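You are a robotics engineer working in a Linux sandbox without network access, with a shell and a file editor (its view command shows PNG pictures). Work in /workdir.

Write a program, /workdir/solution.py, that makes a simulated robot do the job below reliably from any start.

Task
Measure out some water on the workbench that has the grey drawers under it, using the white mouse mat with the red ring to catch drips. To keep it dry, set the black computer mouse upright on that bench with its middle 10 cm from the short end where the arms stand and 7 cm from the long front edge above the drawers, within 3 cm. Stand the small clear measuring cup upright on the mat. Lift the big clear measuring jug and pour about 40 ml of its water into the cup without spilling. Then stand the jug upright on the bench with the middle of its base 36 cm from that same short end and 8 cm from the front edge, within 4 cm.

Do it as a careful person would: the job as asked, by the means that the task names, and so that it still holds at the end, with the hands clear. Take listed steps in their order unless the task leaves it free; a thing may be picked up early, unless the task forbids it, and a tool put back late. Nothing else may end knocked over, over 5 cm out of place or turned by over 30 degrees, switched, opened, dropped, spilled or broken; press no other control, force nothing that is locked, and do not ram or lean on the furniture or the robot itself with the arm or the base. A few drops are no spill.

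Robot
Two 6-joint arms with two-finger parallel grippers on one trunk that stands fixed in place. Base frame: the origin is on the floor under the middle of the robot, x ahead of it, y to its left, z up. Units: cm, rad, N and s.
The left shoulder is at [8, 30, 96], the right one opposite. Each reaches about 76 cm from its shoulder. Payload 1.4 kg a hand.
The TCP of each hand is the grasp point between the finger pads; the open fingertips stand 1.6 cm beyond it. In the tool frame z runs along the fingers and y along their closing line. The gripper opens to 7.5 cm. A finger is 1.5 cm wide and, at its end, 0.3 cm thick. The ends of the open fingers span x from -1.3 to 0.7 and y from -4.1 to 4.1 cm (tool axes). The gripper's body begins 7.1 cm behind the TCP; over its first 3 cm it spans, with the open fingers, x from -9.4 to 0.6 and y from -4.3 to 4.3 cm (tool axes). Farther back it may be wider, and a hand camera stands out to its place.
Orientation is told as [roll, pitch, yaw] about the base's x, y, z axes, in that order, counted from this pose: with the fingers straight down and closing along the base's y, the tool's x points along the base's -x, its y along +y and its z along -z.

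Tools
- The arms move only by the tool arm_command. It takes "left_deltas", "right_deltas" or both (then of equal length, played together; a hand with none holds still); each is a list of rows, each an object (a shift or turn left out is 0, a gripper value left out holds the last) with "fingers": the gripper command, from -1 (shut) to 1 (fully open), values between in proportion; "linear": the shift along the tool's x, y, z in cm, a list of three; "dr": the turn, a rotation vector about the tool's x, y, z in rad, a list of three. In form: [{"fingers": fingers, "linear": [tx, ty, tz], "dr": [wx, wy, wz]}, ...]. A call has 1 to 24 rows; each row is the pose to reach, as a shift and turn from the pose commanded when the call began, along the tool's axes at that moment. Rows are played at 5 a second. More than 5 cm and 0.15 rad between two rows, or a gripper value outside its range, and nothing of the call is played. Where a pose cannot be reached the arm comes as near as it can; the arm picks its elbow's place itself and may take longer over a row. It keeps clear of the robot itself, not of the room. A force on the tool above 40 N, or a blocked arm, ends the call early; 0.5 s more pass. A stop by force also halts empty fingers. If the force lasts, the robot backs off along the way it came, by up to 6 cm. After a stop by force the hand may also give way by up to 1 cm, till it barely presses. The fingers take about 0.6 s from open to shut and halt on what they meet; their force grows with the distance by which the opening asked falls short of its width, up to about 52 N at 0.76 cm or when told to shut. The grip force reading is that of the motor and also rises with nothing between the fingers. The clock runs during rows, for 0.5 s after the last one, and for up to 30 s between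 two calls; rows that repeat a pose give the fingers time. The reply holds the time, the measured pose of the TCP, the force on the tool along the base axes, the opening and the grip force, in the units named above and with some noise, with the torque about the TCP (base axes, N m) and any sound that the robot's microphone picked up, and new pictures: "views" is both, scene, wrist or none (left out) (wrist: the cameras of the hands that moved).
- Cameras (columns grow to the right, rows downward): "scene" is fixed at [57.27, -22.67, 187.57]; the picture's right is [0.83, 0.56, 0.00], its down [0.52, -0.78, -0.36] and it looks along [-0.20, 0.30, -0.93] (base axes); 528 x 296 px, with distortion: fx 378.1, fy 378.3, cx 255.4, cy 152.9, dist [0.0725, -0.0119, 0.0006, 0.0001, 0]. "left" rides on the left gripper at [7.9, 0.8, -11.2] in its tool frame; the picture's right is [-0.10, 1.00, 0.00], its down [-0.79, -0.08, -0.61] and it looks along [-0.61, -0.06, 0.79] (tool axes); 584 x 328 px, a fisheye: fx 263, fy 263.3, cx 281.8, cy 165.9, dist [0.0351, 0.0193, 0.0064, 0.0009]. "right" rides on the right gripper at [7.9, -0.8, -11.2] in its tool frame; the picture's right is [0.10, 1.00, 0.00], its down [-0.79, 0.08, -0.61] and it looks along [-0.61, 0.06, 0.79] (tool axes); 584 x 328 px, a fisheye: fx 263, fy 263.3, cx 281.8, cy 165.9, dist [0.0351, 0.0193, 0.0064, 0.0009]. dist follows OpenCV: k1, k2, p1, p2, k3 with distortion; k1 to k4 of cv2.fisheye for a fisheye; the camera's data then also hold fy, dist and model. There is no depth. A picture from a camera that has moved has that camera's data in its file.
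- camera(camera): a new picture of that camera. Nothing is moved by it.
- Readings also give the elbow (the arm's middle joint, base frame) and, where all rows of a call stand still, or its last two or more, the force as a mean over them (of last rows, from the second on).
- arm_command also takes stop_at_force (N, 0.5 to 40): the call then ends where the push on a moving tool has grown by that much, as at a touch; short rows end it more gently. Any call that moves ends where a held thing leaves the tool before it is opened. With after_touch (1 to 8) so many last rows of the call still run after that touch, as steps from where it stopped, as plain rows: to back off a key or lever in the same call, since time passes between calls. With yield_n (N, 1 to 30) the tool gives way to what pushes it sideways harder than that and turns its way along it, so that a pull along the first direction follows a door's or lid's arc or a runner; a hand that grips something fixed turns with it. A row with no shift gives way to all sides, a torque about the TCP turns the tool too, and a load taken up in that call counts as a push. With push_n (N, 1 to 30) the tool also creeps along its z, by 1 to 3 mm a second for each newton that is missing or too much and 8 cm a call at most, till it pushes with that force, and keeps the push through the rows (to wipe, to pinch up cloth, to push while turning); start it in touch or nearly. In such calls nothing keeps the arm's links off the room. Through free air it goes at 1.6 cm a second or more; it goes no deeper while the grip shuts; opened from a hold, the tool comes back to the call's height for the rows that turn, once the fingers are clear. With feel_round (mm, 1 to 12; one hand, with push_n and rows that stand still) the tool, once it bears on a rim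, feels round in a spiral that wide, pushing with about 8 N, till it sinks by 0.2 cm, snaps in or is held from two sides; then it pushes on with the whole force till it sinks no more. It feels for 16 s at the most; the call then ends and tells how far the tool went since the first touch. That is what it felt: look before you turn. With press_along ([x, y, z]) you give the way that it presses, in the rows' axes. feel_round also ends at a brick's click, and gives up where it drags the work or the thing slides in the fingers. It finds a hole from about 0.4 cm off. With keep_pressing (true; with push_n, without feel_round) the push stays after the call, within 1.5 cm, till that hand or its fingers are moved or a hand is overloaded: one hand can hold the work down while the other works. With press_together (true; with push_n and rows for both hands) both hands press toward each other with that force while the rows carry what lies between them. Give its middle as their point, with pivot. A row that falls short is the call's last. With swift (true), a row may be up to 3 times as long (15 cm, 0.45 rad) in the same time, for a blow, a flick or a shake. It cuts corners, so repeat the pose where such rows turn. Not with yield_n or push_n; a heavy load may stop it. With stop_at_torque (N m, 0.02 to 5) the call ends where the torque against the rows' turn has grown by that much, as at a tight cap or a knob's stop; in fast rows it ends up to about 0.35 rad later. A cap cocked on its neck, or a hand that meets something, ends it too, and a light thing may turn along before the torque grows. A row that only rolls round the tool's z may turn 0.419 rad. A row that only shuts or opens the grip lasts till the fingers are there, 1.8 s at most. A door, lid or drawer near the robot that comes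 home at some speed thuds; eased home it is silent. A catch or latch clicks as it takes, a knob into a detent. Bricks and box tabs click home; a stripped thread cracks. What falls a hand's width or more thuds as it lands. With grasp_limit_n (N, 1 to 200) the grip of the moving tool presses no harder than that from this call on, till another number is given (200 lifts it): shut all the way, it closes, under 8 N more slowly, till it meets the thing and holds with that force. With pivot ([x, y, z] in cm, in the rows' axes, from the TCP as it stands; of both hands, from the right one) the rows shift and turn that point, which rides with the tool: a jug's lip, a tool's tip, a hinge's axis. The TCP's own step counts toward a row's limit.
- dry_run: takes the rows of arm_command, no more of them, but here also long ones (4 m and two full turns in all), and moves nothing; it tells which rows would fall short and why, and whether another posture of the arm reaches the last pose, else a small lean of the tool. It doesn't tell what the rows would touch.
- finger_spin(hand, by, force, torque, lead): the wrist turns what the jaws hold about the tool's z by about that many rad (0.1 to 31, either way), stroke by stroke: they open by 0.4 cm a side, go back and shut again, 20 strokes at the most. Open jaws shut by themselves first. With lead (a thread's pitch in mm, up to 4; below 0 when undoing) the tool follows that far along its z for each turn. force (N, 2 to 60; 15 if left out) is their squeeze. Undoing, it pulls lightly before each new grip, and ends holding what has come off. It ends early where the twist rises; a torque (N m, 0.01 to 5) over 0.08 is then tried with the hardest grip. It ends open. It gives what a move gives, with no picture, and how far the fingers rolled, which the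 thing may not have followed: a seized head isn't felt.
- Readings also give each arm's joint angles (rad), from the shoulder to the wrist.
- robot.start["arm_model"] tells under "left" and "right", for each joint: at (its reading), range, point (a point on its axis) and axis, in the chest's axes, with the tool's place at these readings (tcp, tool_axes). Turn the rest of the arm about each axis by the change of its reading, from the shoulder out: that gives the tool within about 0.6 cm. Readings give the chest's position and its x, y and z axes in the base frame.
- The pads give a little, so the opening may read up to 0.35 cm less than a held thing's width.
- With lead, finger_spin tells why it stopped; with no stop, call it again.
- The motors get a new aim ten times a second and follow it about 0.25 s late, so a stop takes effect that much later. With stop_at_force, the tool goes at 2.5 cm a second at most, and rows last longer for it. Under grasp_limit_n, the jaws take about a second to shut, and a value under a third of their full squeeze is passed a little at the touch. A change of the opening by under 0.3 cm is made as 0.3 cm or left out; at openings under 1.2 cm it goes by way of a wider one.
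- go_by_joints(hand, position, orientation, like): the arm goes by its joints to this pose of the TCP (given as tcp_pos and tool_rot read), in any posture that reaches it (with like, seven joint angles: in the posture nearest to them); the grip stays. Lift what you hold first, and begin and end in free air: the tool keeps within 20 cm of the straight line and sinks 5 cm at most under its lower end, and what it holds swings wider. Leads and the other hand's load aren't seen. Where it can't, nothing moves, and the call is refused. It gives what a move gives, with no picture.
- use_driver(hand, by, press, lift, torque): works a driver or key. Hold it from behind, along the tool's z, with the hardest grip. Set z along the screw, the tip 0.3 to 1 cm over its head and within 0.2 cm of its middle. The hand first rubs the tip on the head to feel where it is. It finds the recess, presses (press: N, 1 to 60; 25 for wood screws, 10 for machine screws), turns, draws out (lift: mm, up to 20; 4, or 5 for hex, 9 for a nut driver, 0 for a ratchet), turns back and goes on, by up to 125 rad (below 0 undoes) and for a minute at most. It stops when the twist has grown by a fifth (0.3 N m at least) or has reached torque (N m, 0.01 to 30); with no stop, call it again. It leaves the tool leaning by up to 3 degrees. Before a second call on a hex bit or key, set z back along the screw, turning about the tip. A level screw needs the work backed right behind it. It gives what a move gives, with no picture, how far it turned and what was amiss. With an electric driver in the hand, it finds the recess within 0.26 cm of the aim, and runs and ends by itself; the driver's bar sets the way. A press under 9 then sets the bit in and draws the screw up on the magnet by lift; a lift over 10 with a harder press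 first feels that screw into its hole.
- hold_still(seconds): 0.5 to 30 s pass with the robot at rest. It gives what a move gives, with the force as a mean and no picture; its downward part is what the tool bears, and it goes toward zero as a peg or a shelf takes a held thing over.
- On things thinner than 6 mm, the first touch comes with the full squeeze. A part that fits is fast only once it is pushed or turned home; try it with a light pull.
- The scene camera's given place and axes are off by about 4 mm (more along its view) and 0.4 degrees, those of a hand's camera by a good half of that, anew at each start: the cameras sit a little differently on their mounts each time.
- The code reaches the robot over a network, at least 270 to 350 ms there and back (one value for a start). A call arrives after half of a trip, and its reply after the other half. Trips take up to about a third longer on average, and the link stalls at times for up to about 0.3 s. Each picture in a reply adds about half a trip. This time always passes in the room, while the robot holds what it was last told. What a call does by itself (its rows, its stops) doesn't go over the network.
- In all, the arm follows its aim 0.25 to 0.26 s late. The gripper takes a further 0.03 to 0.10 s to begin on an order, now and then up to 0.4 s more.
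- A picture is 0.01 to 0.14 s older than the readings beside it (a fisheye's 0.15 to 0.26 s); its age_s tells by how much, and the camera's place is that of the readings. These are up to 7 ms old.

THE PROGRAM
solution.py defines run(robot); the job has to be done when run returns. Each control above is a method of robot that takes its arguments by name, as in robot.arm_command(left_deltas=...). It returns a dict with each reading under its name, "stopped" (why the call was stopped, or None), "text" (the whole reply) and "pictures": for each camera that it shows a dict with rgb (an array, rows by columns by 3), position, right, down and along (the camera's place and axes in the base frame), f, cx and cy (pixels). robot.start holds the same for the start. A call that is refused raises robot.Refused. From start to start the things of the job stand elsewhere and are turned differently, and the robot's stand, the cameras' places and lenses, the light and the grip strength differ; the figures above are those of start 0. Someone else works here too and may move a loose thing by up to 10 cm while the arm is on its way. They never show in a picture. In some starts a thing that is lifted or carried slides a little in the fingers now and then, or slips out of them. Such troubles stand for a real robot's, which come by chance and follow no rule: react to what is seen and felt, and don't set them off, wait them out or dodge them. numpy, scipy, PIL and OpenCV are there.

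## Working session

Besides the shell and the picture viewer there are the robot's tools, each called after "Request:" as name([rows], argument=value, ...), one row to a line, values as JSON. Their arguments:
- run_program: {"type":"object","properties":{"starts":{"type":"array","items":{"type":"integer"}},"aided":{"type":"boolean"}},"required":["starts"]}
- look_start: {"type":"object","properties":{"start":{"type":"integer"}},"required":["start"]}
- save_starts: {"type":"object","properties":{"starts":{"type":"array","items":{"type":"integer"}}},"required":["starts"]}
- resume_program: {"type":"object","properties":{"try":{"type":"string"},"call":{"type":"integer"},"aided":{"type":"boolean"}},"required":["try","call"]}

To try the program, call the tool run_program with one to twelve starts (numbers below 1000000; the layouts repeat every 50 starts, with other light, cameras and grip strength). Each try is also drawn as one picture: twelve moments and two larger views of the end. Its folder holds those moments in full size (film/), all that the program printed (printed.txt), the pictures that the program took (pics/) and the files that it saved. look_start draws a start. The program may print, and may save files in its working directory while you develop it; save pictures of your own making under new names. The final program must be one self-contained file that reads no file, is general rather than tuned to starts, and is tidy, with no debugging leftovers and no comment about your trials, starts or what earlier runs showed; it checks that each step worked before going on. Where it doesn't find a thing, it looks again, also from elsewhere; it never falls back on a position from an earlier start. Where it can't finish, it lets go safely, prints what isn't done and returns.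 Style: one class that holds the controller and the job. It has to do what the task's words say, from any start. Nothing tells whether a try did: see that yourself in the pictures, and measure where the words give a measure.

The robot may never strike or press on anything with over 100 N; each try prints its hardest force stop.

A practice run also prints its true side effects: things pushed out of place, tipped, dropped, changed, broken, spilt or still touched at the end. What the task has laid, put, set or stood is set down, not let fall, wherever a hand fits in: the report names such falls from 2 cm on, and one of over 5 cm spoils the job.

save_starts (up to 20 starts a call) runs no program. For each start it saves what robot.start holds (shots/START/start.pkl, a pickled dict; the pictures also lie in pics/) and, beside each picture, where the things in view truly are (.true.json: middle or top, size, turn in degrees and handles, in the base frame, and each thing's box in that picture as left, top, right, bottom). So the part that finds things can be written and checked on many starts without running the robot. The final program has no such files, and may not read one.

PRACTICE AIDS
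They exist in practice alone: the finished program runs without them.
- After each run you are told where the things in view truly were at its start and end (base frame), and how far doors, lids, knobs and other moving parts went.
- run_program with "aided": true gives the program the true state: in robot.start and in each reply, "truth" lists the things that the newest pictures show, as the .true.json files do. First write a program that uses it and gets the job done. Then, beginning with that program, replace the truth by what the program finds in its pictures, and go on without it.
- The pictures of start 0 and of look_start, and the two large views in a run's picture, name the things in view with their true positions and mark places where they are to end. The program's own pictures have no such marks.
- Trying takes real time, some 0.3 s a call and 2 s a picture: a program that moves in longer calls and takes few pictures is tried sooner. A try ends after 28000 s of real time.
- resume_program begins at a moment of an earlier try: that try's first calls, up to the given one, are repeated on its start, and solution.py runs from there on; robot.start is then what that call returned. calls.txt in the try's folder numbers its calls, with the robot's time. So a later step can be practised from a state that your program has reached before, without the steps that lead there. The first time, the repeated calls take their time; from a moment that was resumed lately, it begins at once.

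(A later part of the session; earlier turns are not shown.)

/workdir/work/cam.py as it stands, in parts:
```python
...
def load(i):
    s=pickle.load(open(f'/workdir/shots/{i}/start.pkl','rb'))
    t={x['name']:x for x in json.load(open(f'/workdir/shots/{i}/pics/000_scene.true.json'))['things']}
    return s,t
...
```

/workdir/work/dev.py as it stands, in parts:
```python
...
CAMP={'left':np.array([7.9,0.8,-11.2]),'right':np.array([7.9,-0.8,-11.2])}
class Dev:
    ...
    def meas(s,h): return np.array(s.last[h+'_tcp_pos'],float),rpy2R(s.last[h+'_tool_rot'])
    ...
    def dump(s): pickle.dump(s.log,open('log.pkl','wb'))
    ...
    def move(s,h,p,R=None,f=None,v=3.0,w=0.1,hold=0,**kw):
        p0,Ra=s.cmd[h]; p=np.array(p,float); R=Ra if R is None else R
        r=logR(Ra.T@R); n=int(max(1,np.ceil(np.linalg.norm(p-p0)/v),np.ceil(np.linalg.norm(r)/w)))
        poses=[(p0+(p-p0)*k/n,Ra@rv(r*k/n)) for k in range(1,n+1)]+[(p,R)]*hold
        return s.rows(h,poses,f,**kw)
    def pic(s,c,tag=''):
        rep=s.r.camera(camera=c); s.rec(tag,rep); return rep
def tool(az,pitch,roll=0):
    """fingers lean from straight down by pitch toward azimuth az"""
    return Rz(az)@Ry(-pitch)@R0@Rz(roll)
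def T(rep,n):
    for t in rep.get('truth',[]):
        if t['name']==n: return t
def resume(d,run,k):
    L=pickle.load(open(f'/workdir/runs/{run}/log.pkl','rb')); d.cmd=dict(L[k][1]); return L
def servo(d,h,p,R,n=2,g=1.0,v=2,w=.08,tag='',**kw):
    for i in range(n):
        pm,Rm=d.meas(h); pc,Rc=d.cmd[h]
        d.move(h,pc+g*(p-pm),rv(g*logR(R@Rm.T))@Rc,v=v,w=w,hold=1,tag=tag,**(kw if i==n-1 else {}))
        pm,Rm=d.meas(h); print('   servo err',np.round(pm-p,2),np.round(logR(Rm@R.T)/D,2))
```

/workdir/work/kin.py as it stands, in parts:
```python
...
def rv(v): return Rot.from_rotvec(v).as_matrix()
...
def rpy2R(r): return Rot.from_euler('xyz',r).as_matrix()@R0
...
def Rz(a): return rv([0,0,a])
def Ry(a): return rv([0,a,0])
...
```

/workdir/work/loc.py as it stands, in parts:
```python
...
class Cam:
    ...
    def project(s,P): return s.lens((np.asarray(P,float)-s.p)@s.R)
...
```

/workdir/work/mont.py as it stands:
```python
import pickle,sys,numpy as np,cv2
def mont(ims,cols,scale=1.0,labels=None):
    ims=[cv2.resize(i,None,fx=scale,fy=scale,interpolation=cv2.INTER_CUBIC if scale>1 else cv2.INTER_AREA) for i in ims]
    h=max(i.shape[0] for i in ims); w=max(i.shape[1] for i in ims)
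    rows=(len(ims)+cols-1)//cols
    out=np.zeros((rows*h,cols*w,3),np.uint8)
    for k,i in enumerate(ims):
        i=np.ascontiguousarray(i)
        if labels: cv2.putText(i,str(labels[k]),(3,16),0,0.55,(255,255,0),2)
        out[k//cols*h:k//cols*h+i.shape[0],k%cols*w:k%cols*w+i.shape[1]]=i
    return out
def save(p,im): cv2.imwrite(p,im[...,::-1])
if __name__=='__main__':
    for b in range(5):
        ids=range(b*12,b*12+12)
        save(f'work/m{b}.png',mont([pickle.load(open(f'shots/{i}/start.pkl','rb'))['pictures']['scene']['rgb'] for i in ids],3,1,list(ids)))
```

```bash
cd /workdir/work; grep -E 'tilt [0-9]' ../runs/008_start0/printed.txt | cut -c1-200; python3 -c "
import pickle
from mont import *
L=pickle.load(open('../runs/008_start0/log.pkl','rb'))
ims=[];lab=[]
for k,(tag,c,r) in enumerate(L):
    for n,p in r.get('pictures',{}).items():
        ims.append(p['rgb'][::-1,::-1][170:290,170:300]);lab.append(tag)
save('a.png',mont(ims[1:],4,3.4,lab[1:]))
print(L[-1][2]['text'])
"
```

```text
   tilt 50.98 lip [ 50.8   -0.41 101.67] [0.613, 0.087, 0.0, 1.95, -0.374, 0.96, 0.84] {'name': 'measuring jug', 'centre': [41.5, -5.7, 103.3], 'size': [17.3, 12.0, 14.5], 'yaw': -147.0, 'tilt': 51, '
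   tilt 52.32 lip [ 50.66  -0.4  101.44] [0.607, 0.089, 0.0, 1.95, -0.379, 0.958, 0.866] {'name': 'measuring jug', 'centre': [41.4, -5.7, 103.4], 'size': [17.3, 12.0, 14.5], 'yaw': -147.0, 'tilt': 52,
   tilt 53.23 lip [ 50.62  -0.32 101.29] [0.602, 0.091, 0.0, 1.948, -0.377, 0.953, 0.88] {'name': 'measuring jug', 'centre': [41.4, -5.6, 103.4], 'size': [17.3, 12.0, 14.5], 'yaw': -146.0, 'tilt': 53,
   tilt 53.88 lip [ 50.55  -0.32 101.07] [0.599, 0.094, 0.0, 1.946, -0.379, 0.951, 0.89] {'name': 'measuring jug', 'centre': [41.4, -5.6, 103.3], 'size': [17.3, 12.0, 14.5], 'yaw': -146.0, 'tilt': 54,
   tilt 54.4 lip [ 50.49  -0.28 100.99] [0.599, 0.094, 0.0, 1.946, -0.377, 0.953, 0.899] {'name': 'measuring jug', 'centre': [41.4, -5.6, 103.3], 'size': [17.3, 12.0, 14.5], 'yaw': -146.0, 'tilt': 54,
   tilt 54.83 lip [ 50.56  -0.23 101.08] [0.593, 0.096, 0.0, 1.941, -0.377, 0.948, 0.909] {'name': 'measuring jug', 'centre': [41.5, -5.5, 103.5], 'size': [17.3, 12.0, 14.5], 'yaw': -146.0, 'tilt': 55
   tilt 55.34 lip [ 50.65  -0.25 101.23] [0.588, 0.098, 0.0, 1.934, -0.379, 0.942, 0.92] {'name': 'measuring jug', 'centre': [41.6, -5.5, 103.7], 'size': [17.3, 12.0, 14.5], 'yaw': -146.0, 'tilt': 55,
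   tilt 55.89 lip [ 50.63  -0.24 101.17] [0.586, 0.099, 0.0, 1.932, -0.38, 0.941, 0.93] {'name': 'measuring jug', 'centre': [41.6, -5.5, 103.8], 'size': [17.3, 12.0, 14.5], 'yaw': -146.0, 'tilt': 56, 
   tilt 56.5 lip [ 50.6   -0.28 101.02] [0.585, 0.103, 0.0, 1.93, -0.382, 0.939, 0.941] {'name': 'measuring jug', 'centre': [41.6, -5.5, 103.7], 'size': [17.3, 12.0, 14.5], 'yaw': -145.0, 'tilt': 56, 
   tilt 56.97 lip [ 50.62  -0.26 100.99] [0.583, 0.106, 0.0, 1.927, -0.382, 0.941, 0.951] {'name': 'measuring jug', 'centre': [41.7, -5.6, 103.8], 'size': [17.3, 12.0, 14.5], 'yaw': -145.0, 'tilt': 57
   tilt 56.97 lip [ 50.65  -0.21 101.03] [0.581, 0.106, 0.0, 1.925, -0.382, 0.941, 0.951] {'name': 'measuring jug', 'centre': [41.7, -5.5, 103.8], 'size': [17.3, 12.0, 14.5], 'yaw': -145.0, 'tilt': 57
   tilt 57.55 lip [ 50.69  -0.29 101.19] [0.578, 0.106, 0.0, 1.918, -0.382, 0.935, 0.962] {'name': 'measuring jug', 'centre': [41.8, -5.5, 104.1], 'size': [17.3, 12.0, 14.5], 'yaw': -145.0, 'tilt': 57
   tilt 58.07 lip [ 50.65  -0.23 101.12] [0.574, 0.108, 0.0, 1.918, -0.386, 0.932, 0.974] {'name': 'measuring jug', 'centre': [41.8, -5.5, 104.1], 'size': [17.3, 12.0, 14.5], 'yaw': -145.0, 'tilt': 58
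   tilt 58.7 lip [ 50.55  -0.26 101.09] [0.574, 0.108, 0.0, 1.916, -0.386, 0.934, 0.986] {'name': 'measuring jug', 'centre': [41.7, -5.6, 104.2], 'size': [17.3, 12.0, 14.5], 'yaw': -145.0, 'tilt': 59,
   tilt 59.11 lip [ 50.62  -0.36 101.28] [0.571, 0.11, 0.0, 1.909, -0.387, 0.929, 0.997] {'name': 'measuring jug', 'centre': [41.8, -5.6, 104.5], 'size': [17.3, 12.0, 14.5], 'yaw': -145.0, 'tilt': 59,
   tilt 59.51 lip [ 50.7   -0.43 101.44] [0.569, 0.112, 0.0, 1.902, -0.387, 0.929, 1.004] {'name': 'measuring jug', 'centre': [41.9, -5.6, 104.7], 'size': [17.3, 12.0, 14.5], 'yaw': -145.0, 'tilt': 59
taken
```

View /workdir/work/a.png

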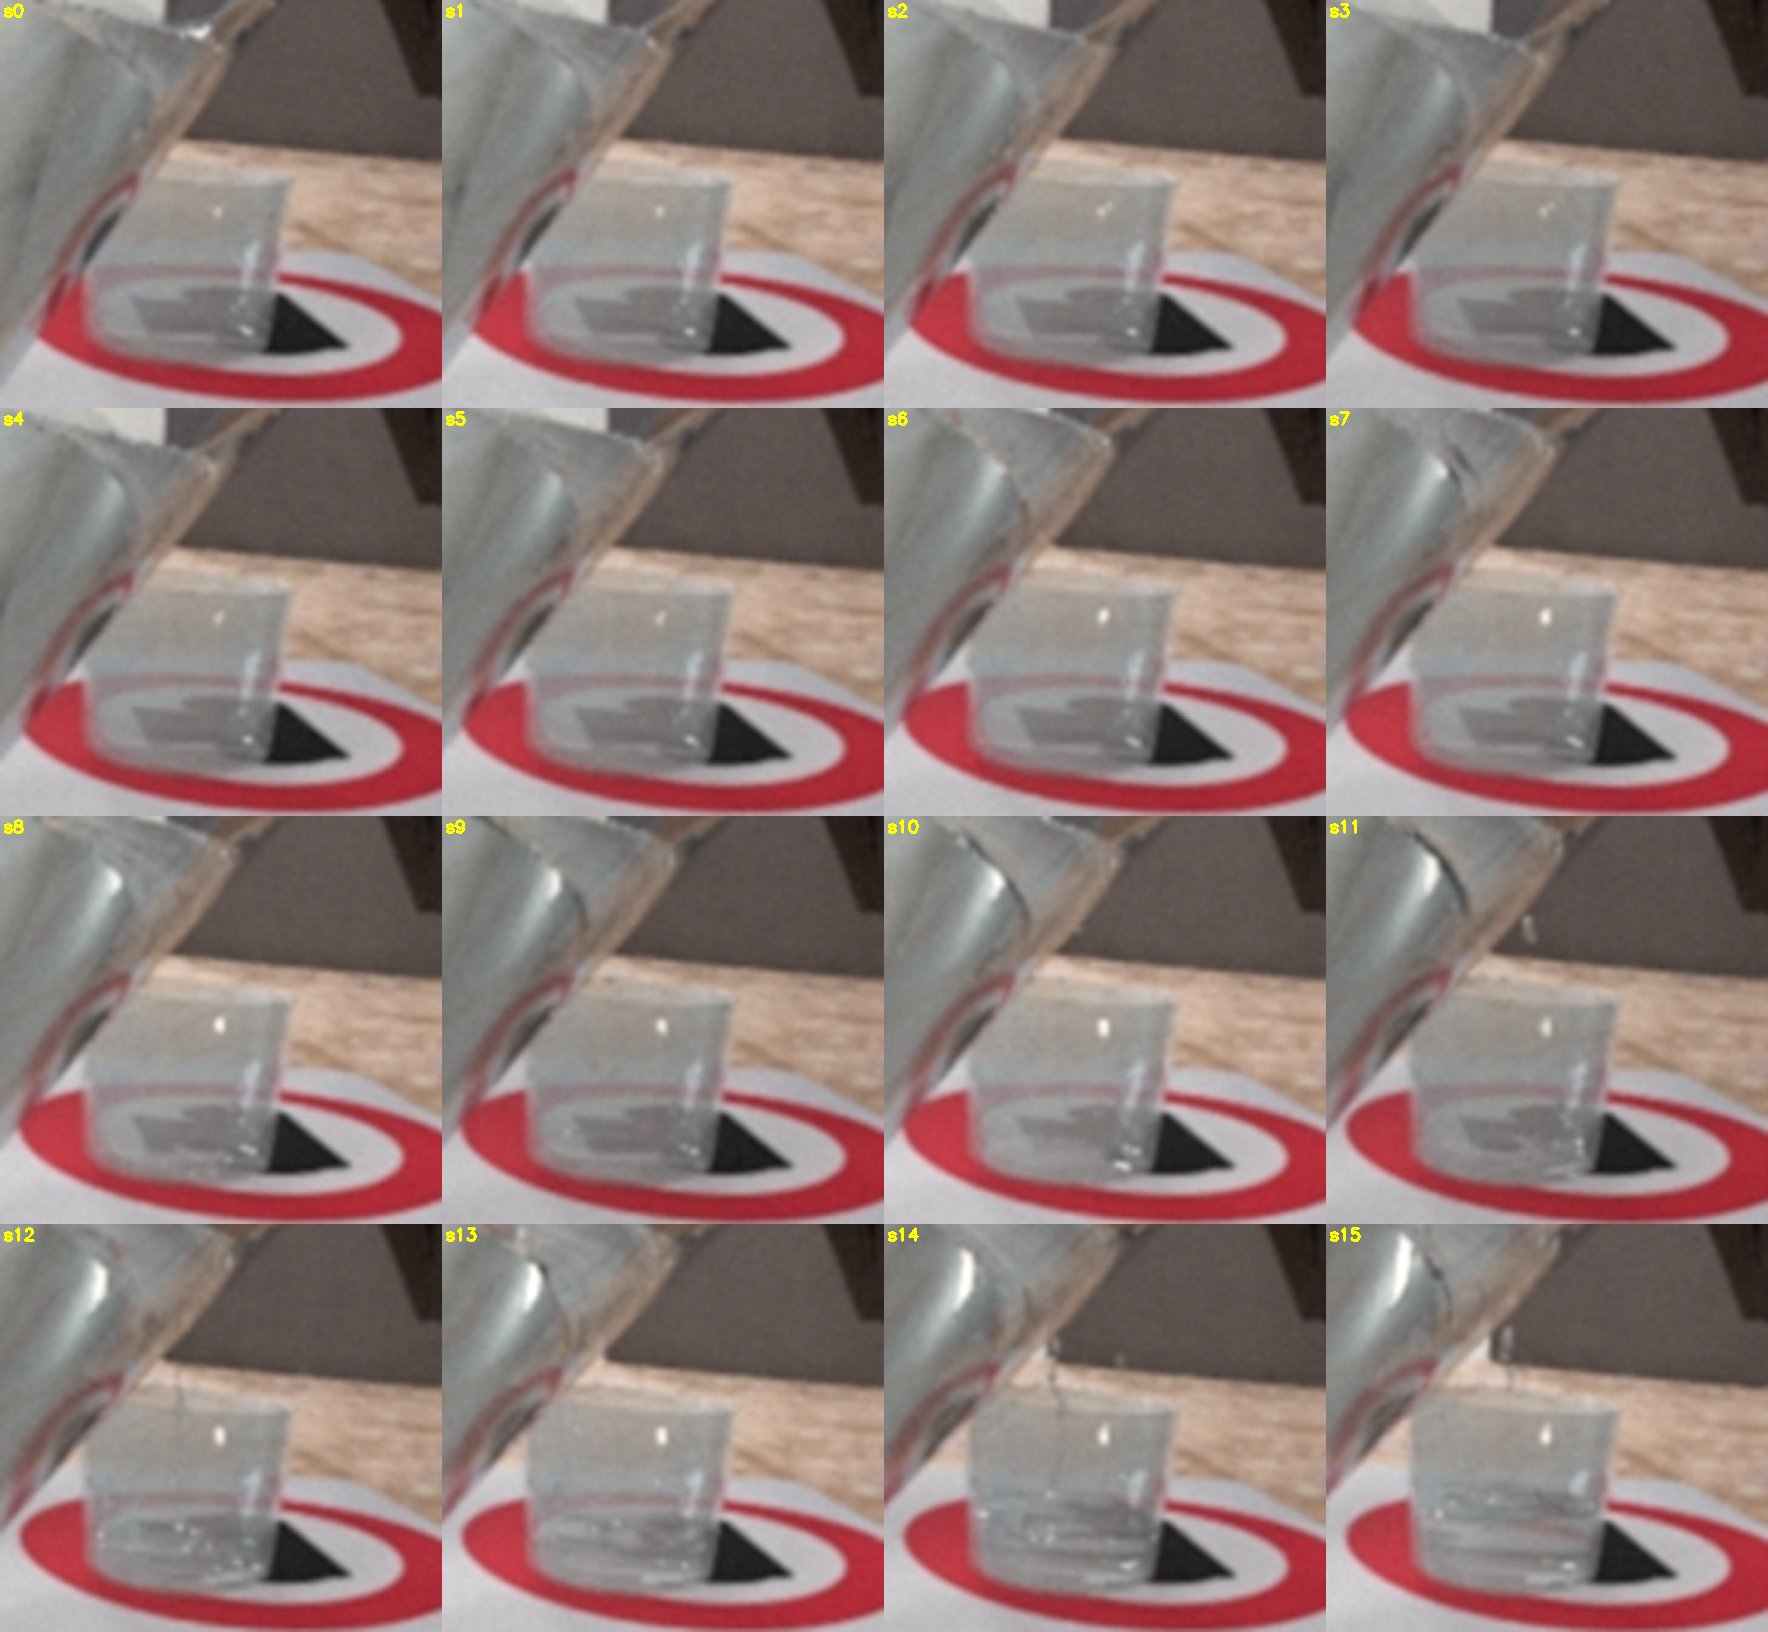

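```bash
cd /workdir; cat > solution.py <<'E'
import sys,os
sys.path.insert(0,'/workdir/work')
from dev import *
def run(robot):
    d=Dev(robot); L=resume(d,'006_start0',25); d.f['left']=-1; d.f['right']=-1
    resume(d,'008_start0',-1)
    rep=L[24][2]; pt=np.array(rep['left_tcp_pos']); Rt=rpy2R(rep['left_tool_rot'])
    Rj=Rz(48*D); oj=np.array([56.6,25.0,92])+Rj@[1.5,0,0]
    A=Rj.T@Rt; a=Rj.T@(pt-oj)
    lip=np.array([7.2,0,14.5])
    def pose(l,psi,th):
        R=Rz(psi*D)@Ry(th*D); return l+R@(a-lip),R@A
    try:
        ax=Rz(30*D)@[0,1,0]
        pm,Rm=d.meas('left'); Rjm=Rm@A.T; l=pm+Rjm@(lip-a)
        pc,Rc=d.cmd['left']; r=rv(-ax*6*D)
        d.move('left',pc+(r-np.eye(3))@(pm-l)+[0,0,1],r@Rc,hold=3,tag='back')
        d.pic('right','back'); robot.hold_still(seconds=4); d.pic('right','back')
        servo(d,'left',*pose(l+[0,0,7],30,25),n=1,w=.05)
        servo(d,'left',*pose(l+[0,0,13],30,0),n=1,w=.05)
        servo(d,'left',pt+[0,0,8],Rt,n=1)
        d.pic('right','away')
        cup=np.array([51.6,-0.1,0])
        def view(az,dist,z,pitch,off):
            cam=cup-dist*np.array([np.cos(az*D),np.sin(az*D),0])+[0,0,z]; R=tool((az-off)*D,pitch*D)
            d.move('right',cam-R@CAMP['right'],R,hold=3,views='wrist',tag=f'{az} {dist} {z} {pitch}')
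        view(55,22,97,65,0)
        view(55,16,96,80,0)
        view(55,12,96,85,0)
        view(55,16,99,70,0)
        view(55,16,103,50,0)
        view(55,20,103,35,0)
        view(55,20,99,50,10)
        view(55,20,94.8,85,10)
    finally:
        d.dump()
E
```

```text
(no output)
```

Request:
resume_program(try="008_start0", call=72, aided=true)

```text
start 0: the program ran to its end; ended at 169 s after 16 calls; force stops 0; side effects: jug is still touched; picture: runs/009_start0/film.png
truly, at the start (base frame, cm): computer mouse middle [49.6, 4.9, 94.2], turned -117.0 degrees; workbench right end top [36.1, 4.9, 92.0], turned -135.0 degrees; measuring cup middle [37.8, -12.1, 94.5], turned -133.0 degrees; mouse pad middle [54.2, 1.8, 92.1], turned -115.0 degrees; measuring jug middle [56.2, 25.1, 99.2], turned -135.0 degrees; workbench middle [113.1, 50.6, 46.0], turned -135.0 degrees; workshop sign middle [63.8, -15.3, 104.4], turned -132.0 degrees
truly, at the end (base frame, cm): computer mouse middle [32.8, 3.2, 93.9], turned -130.0 degrees; workbench right end top [36.1, 4.9, 92.0], turned -135.0 degrees; measuring cup middle [51.6, -0.1, 94.8], turned -133.0 degrees; mouse pad middle [54.2, 1.8, 92.1], turned -115.0 degrees; measuring jug middle [55.5, 23.9, 107.9], turned -132.0 degrees; workbench middle [113.1, 50.6, 46.0], turned -135.0 degrees; workshop sign middle [63.8, -15.3, 104.4], turned -132.0 degrees; degreaser can middle [60.1, -26.5, 101.4], turned -75.0 degrees; frame polish can middle [71.9, -13.2, 101.4], turned -75.0 degrees; tied diagnostic lead hank middle [83.0, -19.5, 118.7], turned -84.0 degrees
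back left t 133.3 pos [ 38.94  -7.38 113.13] err [ 0.67 -0.03 -4.86] rerr [5.3 7.5 0.7] F [2.9, -1.6, -4.5] T [-0.13, 0.08, 0.0] gap 0.97 51.8
 left t 142.2 pos [ 34.76  -8.73 111.08] err [ 0.12  0.17 -5.09] rerr [6.2 8.4 0.9] F [2.3, -1.9, -3.7] T [-0.24, 0.24, -0.05] gap 0.97 52.0
   servo err [-0.55  0.2  -0.23] [ 1.8   1.89 -3.93]
 left t 145.2 pos [ 35.8   -7.87 108.66] err [ 0.23  1.   -6.06] rerr [ 7.3 10.8  2.7] F [5.2, -1.5, -2.1] T [-0.2, 0.55, 0.09] gap 0.97 52.3
   servo err [ 0.11  0.84 -0.96] [ 2.56  2.7  -1.99]
 left t 149.4 pos [ 49.66  18.24 110.74] err [-0.84  0.29 -4.98] rerr [-0.5 12.3  1.4] F [-4.1, 0.0, -7.0] T [-0.27, 0.32, 0.06] gap 0.97 52.0
   servo err [-1.07 -0.71  1.08] [-3.66 -0.44 -0.81]
55 22 97 65 right t 152.1 pos [ 46.38  -6.51 100.04] err [0.32 0.1  0.61] rerr [ 0.6 -0.4 -0.8] F [-0.8, -0.6, 2.3] T [-0.01, 0.05, -0.05] gap 0.0 0.0
55 16 96 80 right t 154.3 pos [ 49.09  -2.61 102.54] err [ 0.21 -0.02  0.7 ] rerr [ 0.4 -1.2 -0.6] F [0.6, -0.5, 3.0] T [-0.07, 0.05, -0.05] gap 0.0 0.0
55 12 96 85 right t 156.2 pos [ 50.82   0.23 103.08] err [-0.04 -0.    0.19] rerr [ 0.  -0.3 -0.1] F [-2.7, -2.5, 1.0] T [-0.05, 0.01, 0.05] gap 0.0 0.0
55 16 99 70 right t 158.4 pos [ 49.46  -1.55 102.18] err [ 0.11  0.36 -0.41] rerr [0.2 0.7 0.2] F [0.7, 0.5, -3.0] T [0.07, -0.03, 0.03] gap 0.0 0.0
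55 16 103 50 right t 160.7 pos [ 49.66  -1.44 102.43] err [0.06 0.12 0.58] rerr [ 0.7 -0.6 -0.2] F [-3.9, -2.4, -2.5] T [0.05, 0.02, 0.04] gap 0.0 0.0
55 20 103 35 right t 162.9 pos [47.16 -4.89 98.95] err [0.29 0.57 0.59] rerr [ 0.8 -0.3 -0.1] F [-4.1, -1.3, -1.1] T [0.01, 0.01, -0.02] gap 0.0 0.0
55 20 99 50 right t 165.3 pos [49.47 -5.74 97.69] err [ 0.25  0.52 -0.16] rerr [-0.1  0.4  0.4] F [4.7, 2.5, 0.2] T [-0.02, 0.03, 0.01] gap 0.0 0.1
55 20 94.8 85 right t 168.2 pos [ 48.29  -7.15 101.72] err [0.35 0.39 0.03] rerr [ 0.1 -0.2  0. ] F [2.4, 1.0, 0.5] T [-0.01, 0.02, -0.02] gap 0.0 0.0
```

```bash
cd /workdir/work; python3 -c "
import pickle
from mont import *; from loc import *
L=pickle.load(open('../runs/009_start0/log.pkl','rb'))
ims=[];lab=[]
for k,(tag,c,r) in enumerate(L):
    for n,p in r.get('pictures',{}).items():
        c=Cam(p); u=c.project([51.6,-.1,94.3]); d=np.linalg.norm(c.p-[51.6,-.1,94.5]); s=int(263*10/d)
        im=cv2.getRectSubPix(p['rgb'],(s,s),(float(int(u[0])),float(int(u[1]))))[::-1,::-1]
        ims.append(cv2.resize(im,(450,450),interpolation=cv2.INTER_CUBIC));lab.append(tag)
save('a.png',mont(ims,4,1,lab))
"
```

```text
(no output)
```

View /workdir/work/a.png

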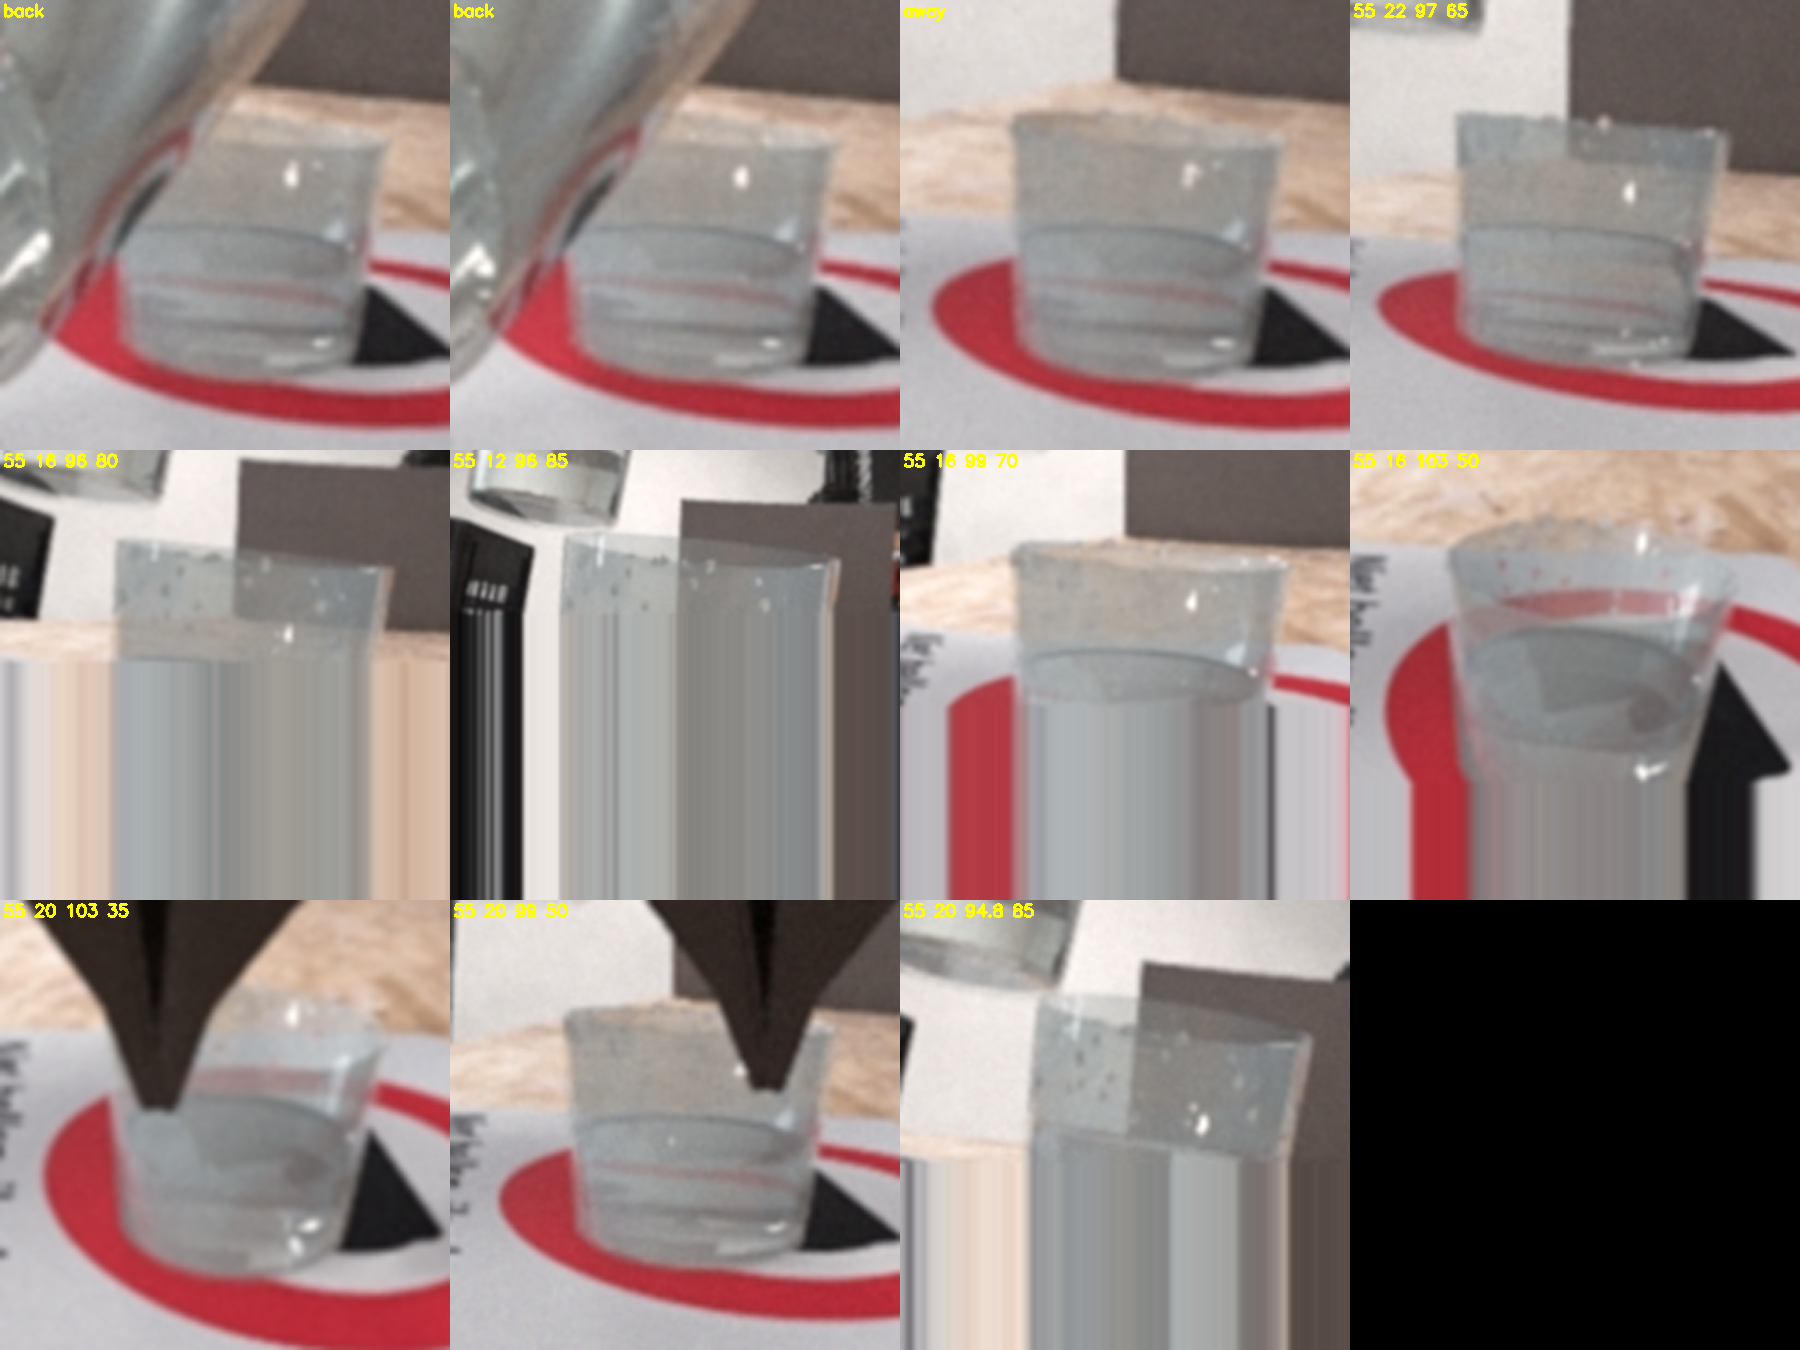

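```bash
cd /workdir; cat > solution.py <<'E'
import sys,os
sys.path.insert(0,'/workdir/work')
from dev import *
def run(robot):
    d=Dev(robot); S=robot.start; pickle.dump(S,open('start.pkl','wb'))
    m=np.array(T(S,'computer mouse')['centre']); c=np.array(T(S,'measuring cup')['centre']); J=T(S,'measuring jug')
    j=np.array(J['centre'])-1.5*np.array([np.cos(J['yaw']*D),np.sin(J['yaw']*D),0])
    def view(h,tg,az,dist,z,pitch,off=0,roll=0,tag=''):
        cam=np.array([tg[0],tg[1],z])-dist*np.array([np.cos(az*D),np.sin(az*D),0]); R=tool((az-off)*D,pitch*D,roll*D)
        d.move(h,cam-R@CAMP[h],R,hold=2,v=4,w=.13,views='wrist',tag=tag)
        print('   ',[(t['name'][-5:],t['centre'],t['yaw']) for t in d.last['truth'] if t['name'] in('computer mouse','measuring cup','measuring jug','mouse pad')])
    try:
        d.move('left',[30,30,104],tool(0,20*D),tag='up',v=4)
        d.move('right',[30,-30,104],tool(0,20*D),tag='up',v=4)
        view('right',c,50,22,110,20,20,tag='c1')
        view('right',c,25,18,107,25,0,tag='c2')
        view('right',c,40,14,104,38,0,tag='c3')
        d.move('right',[30,-30,104],tool(0,30*D),tag='up',v=4)
        view('left',m,-35,28,112,25,0,tag='m1')
        view('left',m,-27,15,105,35,0,tag='m2')
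        view('left',j,0,32,113,42,0,tag='j1')
        view('left',j,-25,30,112,48,0,tag='j2')
        view('left',j,-45,29,110,55,0,tag='j3')
        d.f['left']=-1
        view('left',j,-45,26,104,55,-35,tag='j4')
        h=np.array(J['handles'][0]); h[2]=102
        az=(J['yaw']+90) if J['yaw']<0 else J['yaw']-90
        a=np.array([np.cos(az*D),np.sin(az*D),0]); Rj=tool(az*D,75*D)
        d.move('left',h-7*a,Rj,f=0.05,tag='prej',hold=3,views='wrist')
        print('   ',T(d.last,'measuring jug'))
        d.pic('scene')
    finally:
        d.dump()
E
```

```text
(no output)
```

Request:
run_program(starts=[1,3,4,5,6,7,12,13,17,22,27,39], aided=true)

```text
start 1: the program ran to its end; ended at 30 s after 14 calls; force stops 0; side effects: none; picture: runs/010_start1/film.png
truly, at the start (base frame, cm): computer mouse middle [49.6, 4.9, 94.2], turned -117.0 degrees; workbench right end top [36.1, 4.9, 92.0], turned -135.0 degrees; measuring cup middle [41.6, -12.3, 94.5], turned -179.0 degrees; mouse pad middle [54.2, 1.8, 92.1], turned -115.0 degrees; measuring jug middle [56.2, 25.1, 99.2], turned -135.0 degrees; workbench middle [113.1, 50.6, 46.0], turned -135.0 degrees; workshop sign middle [63.8, -15.3, 104.4], turned -132.0 degrees
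truly, at the end (base frame, cm): computer mouse middle [49.6, 4.9, 94.2], turned -117.0 degrees; workbench right end top [36.1, 4.9, 92.0], turned -135.0 degrees; measuring cup middle [41.6, -12.3, 94.5], turned -179.0 degrees; mouse pad middle [54.2, 1.8, 92.1], turned -115.0 degrees; measuring jug middle [56.2, 25.1, 99.2], turned -135.0 degrees; workbench middle [113.1, 50.6, 46.0], turned -135.0 degrees; degreaser can middle [60.1, -26.5, 101.4], turned -75.0 degrees; workshop sign middle [63.8, -15.3, 104.4], turned -132.0 degrees; vice handle middle [-4.0, -50.6, 96.1], turned to 3960.0 degrees (shut 0.0, open 6300.0); top chest drawer middle [75.7, 22.4, 73.7], slid to 0.0 (shut 0.0, open 38.0)
truly, parts that move: rear brake lever turns from 0 (shut) to 13 (open) degrees: -0 at the start, -0 to -0 on the way, -0 at the end; vice handle turns from 0 (shut) to 6300 (open) degrees: 3960 at the start, 3960 to 3960 on the way, 3960 at the end; top chest drawer slides from 0 (shut) to 380 (open) mm: 0 at the start, 0 to 0 on the way, 0 at the end
.1  0.1 -0.4] F [-0.5, 1.3, 1.7] T [-0.07, 0.06, -0.05] gap 7.49 0.0
    [('mouse', [49.6, 4.9, 94.2], -117.0), ('g cup', [41.6, -12.3, 94.5], -179.0), ('e pad', [54.2, 1.8, 92.1], -115.0), ('g jug', [56.2, 25.1, 99.2], -135.0)]
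up right t 12.0 pos [ 30.08 -30.1  103.71] err [ 0.08 -0.1  -0.29] rerr [0.1 0.5 0.2] F [-1.2, 0.7, -4.4] T [0.01, -0.08, -0.07] gap 7.49 0.1
m1 left t 14.2 pos [ 35.71  13.78 105.33] err [-0.24  0.3   0.14] rerr [0.4 0.2 0.5] F [-3.2, 1.4, -2.7] T [0.06, 0.0, 0.07] gap 7.49 0.1
    [('mouse', [49.6, 4.9, 94.2], -117.0), ('g cup', [41.6, -12.3, 94.5], -179.0), ('e pad', [54.2, 1.8, 92.1], -115.0), ('g jug', [56.2, 25.1, 99.2], -135.0)]
m2 left t 16.4 pos [ 47.03   5.34 100.52] err [-0.33  0.2   0.16] rerr [-0.  -0.  -0.3] F [-3.9, 2.6, -2.4] T [0.01, 0.02, -0.04] gap 7.49 0.0
    [('mouse', [49.6, 4.9, 94.2], -117.0), ('g cup', [41.6, -12.3, 94.5], -179.0), ('e pad', [54.2, 1.8, 92.1], -115.0), ('g jug', [56.2, 25.1, 99.2], -135.0)]
j1 left t 19.2 pos [ 38.98  25.29 110.09] err [ 0.35 -0.07  0.13] rerr [ 0.1 -0.2  0.1] F [0.5, -0.6, -0.2] T [0.01, -0.06, 0.03] gap 7.49 0.1
    [('mouse', [49.6, 4.9, 94.2], -117.0), ('g cup', [41.6, -12.3, 94.5], -179.0), ('e pad', [54.2, 1.8, 92.1], -115.0), ('g jug', [56.2, 25.1, 99.2], -135.0)]
j2 left t 21.4 pos [ 41.96  32.29 110.33] err [-0.11 -0.07 -0.05] rerr [ 0.1 -0.4  0.5] F [-2.0, -0.8, -2.2] T [0.05, -0.03, -0.01] gap 7.49 0.0
    [('mouse', [49.6, 4.9, 94.2], -117.0), ('g cup', [41.6, -12.3, 94.5], -179.0), ('e pad', [54.2, 1.8, 92.1], -115.0), ('g jug', [56.2, 25.1, 99.2], -135.0)]
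j3 left t 23.3 pos [ 45.75  36.43 109.99] err [-0.13  0.02 -0.06] rerr [ 0.4 -0.2  0.3] F [-3.7, -2.6, -2.3] T [0.01, -0.01, 0.02] gap 7.49 0.1
    [('mouse', [49.6, 4.9, 94.2], -117.0), ('g cup', [41.6, -12.3, 94.5], -179.0), ('e pad', [54.2, 1.8, 92.1], -115.0), ('g jug', [56.2, 25.1, 99.2], -135.0)]
j4 left t 25.7 pos [ 52.04  41.27 104.81] err [-0.19 -0.11  0.76] rerr [ 0.4 -0.9 -0.4] F [-1.0, 0.4, 1.7] T [0.01, 0.05, -0.03] gap 0.0 40.4
    [('mouse', [49.6, 4.9, 94.2], -117.0), ('g cup', [41.6, -12.3, 94.5], -179.0), ('e pad', [54.2, 1.8, 92.1], -115.0), ('g jug', [56.2, 25.1, 99.2], -135.0)]
prej left t 28.9 pos [ 45.78  24.61 102.05] err [0.13 0.26 0.05] rerr [0.1 0.5 0.6] F [4.4, 2.6, 1.1] T [-0.01, 0.05, 0.04] gap 3.88 0.1
    {'name': 'measuring jug', 'centre': [56.2, 25.1, 99.2], 'size': [17.3, 12.0, 14.5], 'yaw': -135.0, 'tilt': 0, 'foot_top_z': [92.0, 106.5], 'handles': [[50.6, 19.4, 100.0]]}

start 3: the program ran to its end; ended at 29 s after 14 calls; force stops 0; side effects: none; picture: runs/010_start3/film.png
truly, at the start (base frame, cm): computer mouse middle [49.6, 4.9, 94.2], turned -117.0 degrees; workbench right end top [36.1, 4.9, 92.0], turned -135.0 degrees; measuring cup middle [42.8, -17.0, 94.5], turned -178.0 degrees; mouse pad middle [54.2, 1.8, 92.1], turned -115.0 degrees; measuring jug middle [55.0, 24.8, 99.2], turned 53.0 degrees; workbench middle [113.1, 50.6, 46.0], turned -135.0 degrees; degreaser can middle [60.1, -26.5, 101.4], turned -75.0 degrees; workshop sign middle [63.8, -15.3, 104.4], turned -132.0 degrees; vice handle middle [-4.0, -50.6, 96.1], turned to 3960.0 degrees (shut 0.0, open 6300.0)
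truly, at the end (base frame, cm): computer mouse middle [49.6, 4.9, 94.2], turned -117.0 degrees; workbench right end top [36.1, 4.9, 92.0], turned -135.0 degrees; measuring cup middle [42.8, -17.0, 94.5], turned -178.0 degrees; mouse pad middle [54.2, 1.8, 92.1], turned -115.0 degrees; measuring jug middle [55.0, 24.8, 99.2], turned 53.0 degrees; workbench middle [113.1, 50.6, 46.0], turned -135.0 degrees; degreaser can middle [60.1, -26.5, 101.4], turned -75.0 degrees; workshop sign middle [63.8, -15.3, 104.4], turned -132.0 degrees; rear brake lever middle [39.5, 71.0, 112.8], turned to -0.0 degrees (shut 0.0, open 13.0); vice handle middle [-4.0, -50.6, 96.1], turned to 3960.0 degrees (shut 0.0, open 6300.0); second chest drawer middle [75.7, 22.4, 67.6], slid to 0.0 (shut 0.0, open 38.0)
truly, parts that move: vice handle turns from 0 (shut) to 6300 (open) degrees: 3960 at the start, 3960 to 3960 on the way, 3960 at the end; rear brake lever turns from 0 (shut) to 13 (open) degrees: -0 at the start, -0 to -0 on the way, -0 at the end; gear shifter turns from 0 (shut) to 60 (open) degrees: 0 at the start, 0 to 0 on the way, 0 at the end; second chest drawer slides from 0 (shut) to 380 (open) mm: 0 at the start, 0 to 0 on the way, 0 at the end
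1  0.13  0.56] rerr [-0.  -0.8 -0. ] F [-0.6, 1.8, 2.4] T [-0.05, 0.04, -0.07] gap 7.5 0.1
    [('mouse', [49.6, 4.9, 94.2], -117.0), ('g cup', [42.8, -17.0, 94.5], -178.0), ('e pad', [54.2, 1.8, 92.1], -115.0), ('g jug', [55.0, 24.8, 99.2], 53.0)]
up right t 11.9 pos [ 30.15 -29.9  104.08] err [0.15 0.1  0.08] rerr [ 0.  -0.3  0.5] F [0.2, 0.0, -0.7] T [0.03, -0.09, 0.07] gap 7.5 0.0
m1 left t 14.2 pos [ 35.79  13.82 105.17] err [-0.16  0.34 -0.02] rerr [0.2 0.3 0.6] F [-2.4, 1.3, -1.4] T [0.04, 0.0, -0.01] gap 7.5 0.0
    [('mouse', [49.6, 4.9, 94.2], -117.0), ('g cup', [42.8, -17.0, 94.5], -178.0), ('e pad', [54.2, 1.8, 92.1], -115.0), ('g jug', [55.0, 24.8, 99.2], 53.0)]
m2 left t 16.3 pos [ 47.17   5.33 100.54] err [-0.19  0.19  0.18] rerr [-0.   0.3 -0.1] F [-3.8, 3.5, -1.4] T [0.03, 0.03, -0.01] gap 7.5 0.0
    [('mouse', [49.6, 4.9, 94.2], -117.0), ('g cup', [42.8, -17.0, 94.5], -178.0), ('e pad', [54.2, 1.8, 92.1], -115.0), ('g jug', [55.0, 24.8, 99.2], 53.0)]
j1 left t 18.9 pos [ 35.7   22.43 110.16] err [ 0.24 -0.37  0.2 ] rerr [-0.4 -0.9 -0.7] F [0.3, -1.6, 1.2] T [-0.02, -0.04, -0.06] gap 7.5 0.1
    [('mouse', [49.6, 4.9, 94.2], -117.0), ('g cup', [42.8, -17.0, 94.5], -178.0), ('e pad', [54.2, 1.8, 92.1], -115.0), ('g jug', [55.0, 24.8, 99.2], 53.0)]
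j2 left t 21.1 pos [ 38.82  29.73 110.18] err [-0.08 -0.07 -0.2 ] rerr [-0.1  0.2  0.3] F [-2.6, -1.2, -3.6] T [0.02, -0.01, 0.04] gap 7.5 0.0
    [('mouse', [49.6, 4.9, 94.2], -117.0), ('g cup', [42.8, -17.0, 94.5], -178.0), ('e pad', [54.2, 1.8, 92.1], -115.0), ('g jug', [55.0, 24.8, 99.2], 53.0)]
j3 left t 23.0 pos [ 42.56  33.71 110.01] err [-0.16 -0.14 -0.04] rerr [0.3 0.2 0. ] F [-0.8, -2.1, -1.9] T [0.01, 0.06, 0.03] gap 7.5 0.1
    [('mouse', [49.6, 4.9, 94.2], -117.0), ('g cup', [42.8, -17.0, 94.5], -178.0), ('e pad', [54.2, 1.8, 92.1], -115.0), ('g jug', [55.0, 24.8, 99.2], 53.0)]
j4 left t 25.4 pos [ 48.97  38.91 104.58] err [-0.1   0.09  0.53] rerr [ 0.3 -0.5 -0.4] F [0.0, 0.0, 1.5] T [-0.02, 0.01, -0.04] gap 0.0 35.8
    [('mouse', [49.6, 4.9, 94.2], -117.0), ('g cup', [42.8, -17.0, 94.5], -178.0), ('e pad', [54.2, 1.8, 92.1], -115.0), ('g jug', [55.0, 24.8, 99.2], 53.0)]
prej left t 28.1 pos [ 54.24  35.34 102.22] err [-0.07 -0.07  0.22] rerr [ 0.3 -0.1  0.4] F [-0.4, 0.6, 0.5] T [0.04, 0.04, 0.01] gap 3.9 0.0
    {'name': 'measuring jug', 'centre': [55.0, 24.8, 99.2], 'size': [17.3, 12.0, 14.5], 'yaw': 53.0, 'tilt': 0, 'foot_top_z': [92.0, 106.5], 'handles': [[59.9, 31.2, 100.0]]}

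start 4: the program ran to its end; ended at 30 s after 14 calls; force stops 0; side effects: none; picture: runs/010_start4/film.png
truly, at the start (base frame, cm): computer mouse middle [49.6, -2.2, 94.2], turned -117.0 degrees; workbench right end top [36.1, -2.1, 92.0], turned -135.0 degrees; measuring cup middle [43.4, -25.0, 94.5], turned 171.0 degrees; mouse pad middle [54.2, -5.3, 92.1], turned -115.0 degrees; measuring jug middle [56.2, 18.1, 99.2], turned -135.0 degrees; workbench middle [113.1, 43.5, 46.0], turned -135.0 degrees; degreaser can middle [60.1, -33.5, 101.4], turned -75.0 degrees; workshop sign middle [63.8, -22.3, 104.4], turned -132.0 degrees; rear brake lever middle [39.5, 64.0, 112.8], turned to -0.0 degrees (shut 0.0, open 13.0); top chest drawer middle [75.7, 15.3, 73.7], slid to 0.0 (shut 0.0, open 38.0); gear shifter middle [37.9, 63.3, 116.2], turned to 0.0 degrees (shut 0.0, open 60.0); second chest drawer middle [75.7, 15.4, 67.6], slid to 0.0 (shut 0.0, open 38.0)
truly, at the end (base frame, cm): computer mouse middle [49.6, -2.2, 94.2], turned -117.0 degrees; workbench right end top [36.1, -2.1, 92.0], turned -135.0 degrees; measuring cup middle [43.4, -25.0, 94.5], turned 171.0 degrees; mouse pad middle [54.2, -5.3, 92.1], turned -115.0 degrees; measuring jug middle [56.2, 18.1, 99.2], turned -135.0 degrees; workbench middle [113.1, 43.5, 46.0], turned -135.0 degrees; degreaser can middle [60.1, -33.5, 101.4], turned -75.0 degrees; workshop sign middle [63.8, -22.3, 104.4], turned -132.0 degrees; top chest drawer middle [75.7, 15.3, 73.7], slid to 0.0 (shut 0.0, open 38.0); vice handle middle [-4.0, -57.7, 96.1], turned to 3960.0 degrees (shut 0.0, open 6300.0)
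truly, parts that move: rear brake lever turns from 0 (shut) to 13 (open) degrees: -0 at the start, -0 to -0 on the way, -0 at the end; top chest drawer slides from 0 (shut) to 380 (open) mm: 0 at the start, 0 to 0 on the way, 0 at the end; gear shifter turns from 0 (shut) to 60 (open) degrees: 0 at the start, 0 to 0 on the way, 0 at the end; second chest drawer slides from 0 (shut) to 380 (open) mm: 0 at the start, 0 to 0 on the way, 0 at the end; vice handle turns from 0 (shut) to 6300 (open) degrees: 3960 at the start, 3960 to 3960 on the way, 3960 at the end
 F [0.4, 1.0, 2.5] T [-0.02, 0.08, -0.03] gap 7.51 0.1
    [('mouse', [49.6, -2.2, 94.2], -117.0), ('g cup', [43.4, -25.0, 94.5], 171.0), ('e pad', [54.2, -5.3, 92.1], -115.0), ('g jug', [56.2, 18.1, 99.2], -135.0)]
up right t 12.1 pos [ 30.31 -29.86 104.17] err [0.31 0.14 0.17] rerr [ 0.1 -0.7  0.3] F [3.5, 0.7, 3.6] T [0.07, -0.01, 0.02] gap 7.51 0.1
m1 left t 14.7 pos [ 35.65   6.73 105.08] err [-0.3   0.35 -0.11] rerr [-0.1  0.2  0.6] F [-2.9, 1.9, -1.5] T [-0.01, 0.06, 0.04] gap 7.51 0.0
    [('mouse', [49.6, -2.2, 94.2], -117.0), ('g cup', [43.4, -25.0, 94.5], 171.0), ('e pad', [54.2, -5.3, 92.1], -115.0), ('g jug', [56.2, 18.1, 99.2], -135.0)]
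m2 left t 16.9 pos [ 46.86  -1.6  100.6 ] err [-0.5   0.36  0.24] rerr [ 0.4  0.5 -0.3] F [-5.3, 4.7, -2.7] T [0.09, 0.1, -0.03] gap 7.51 0.0
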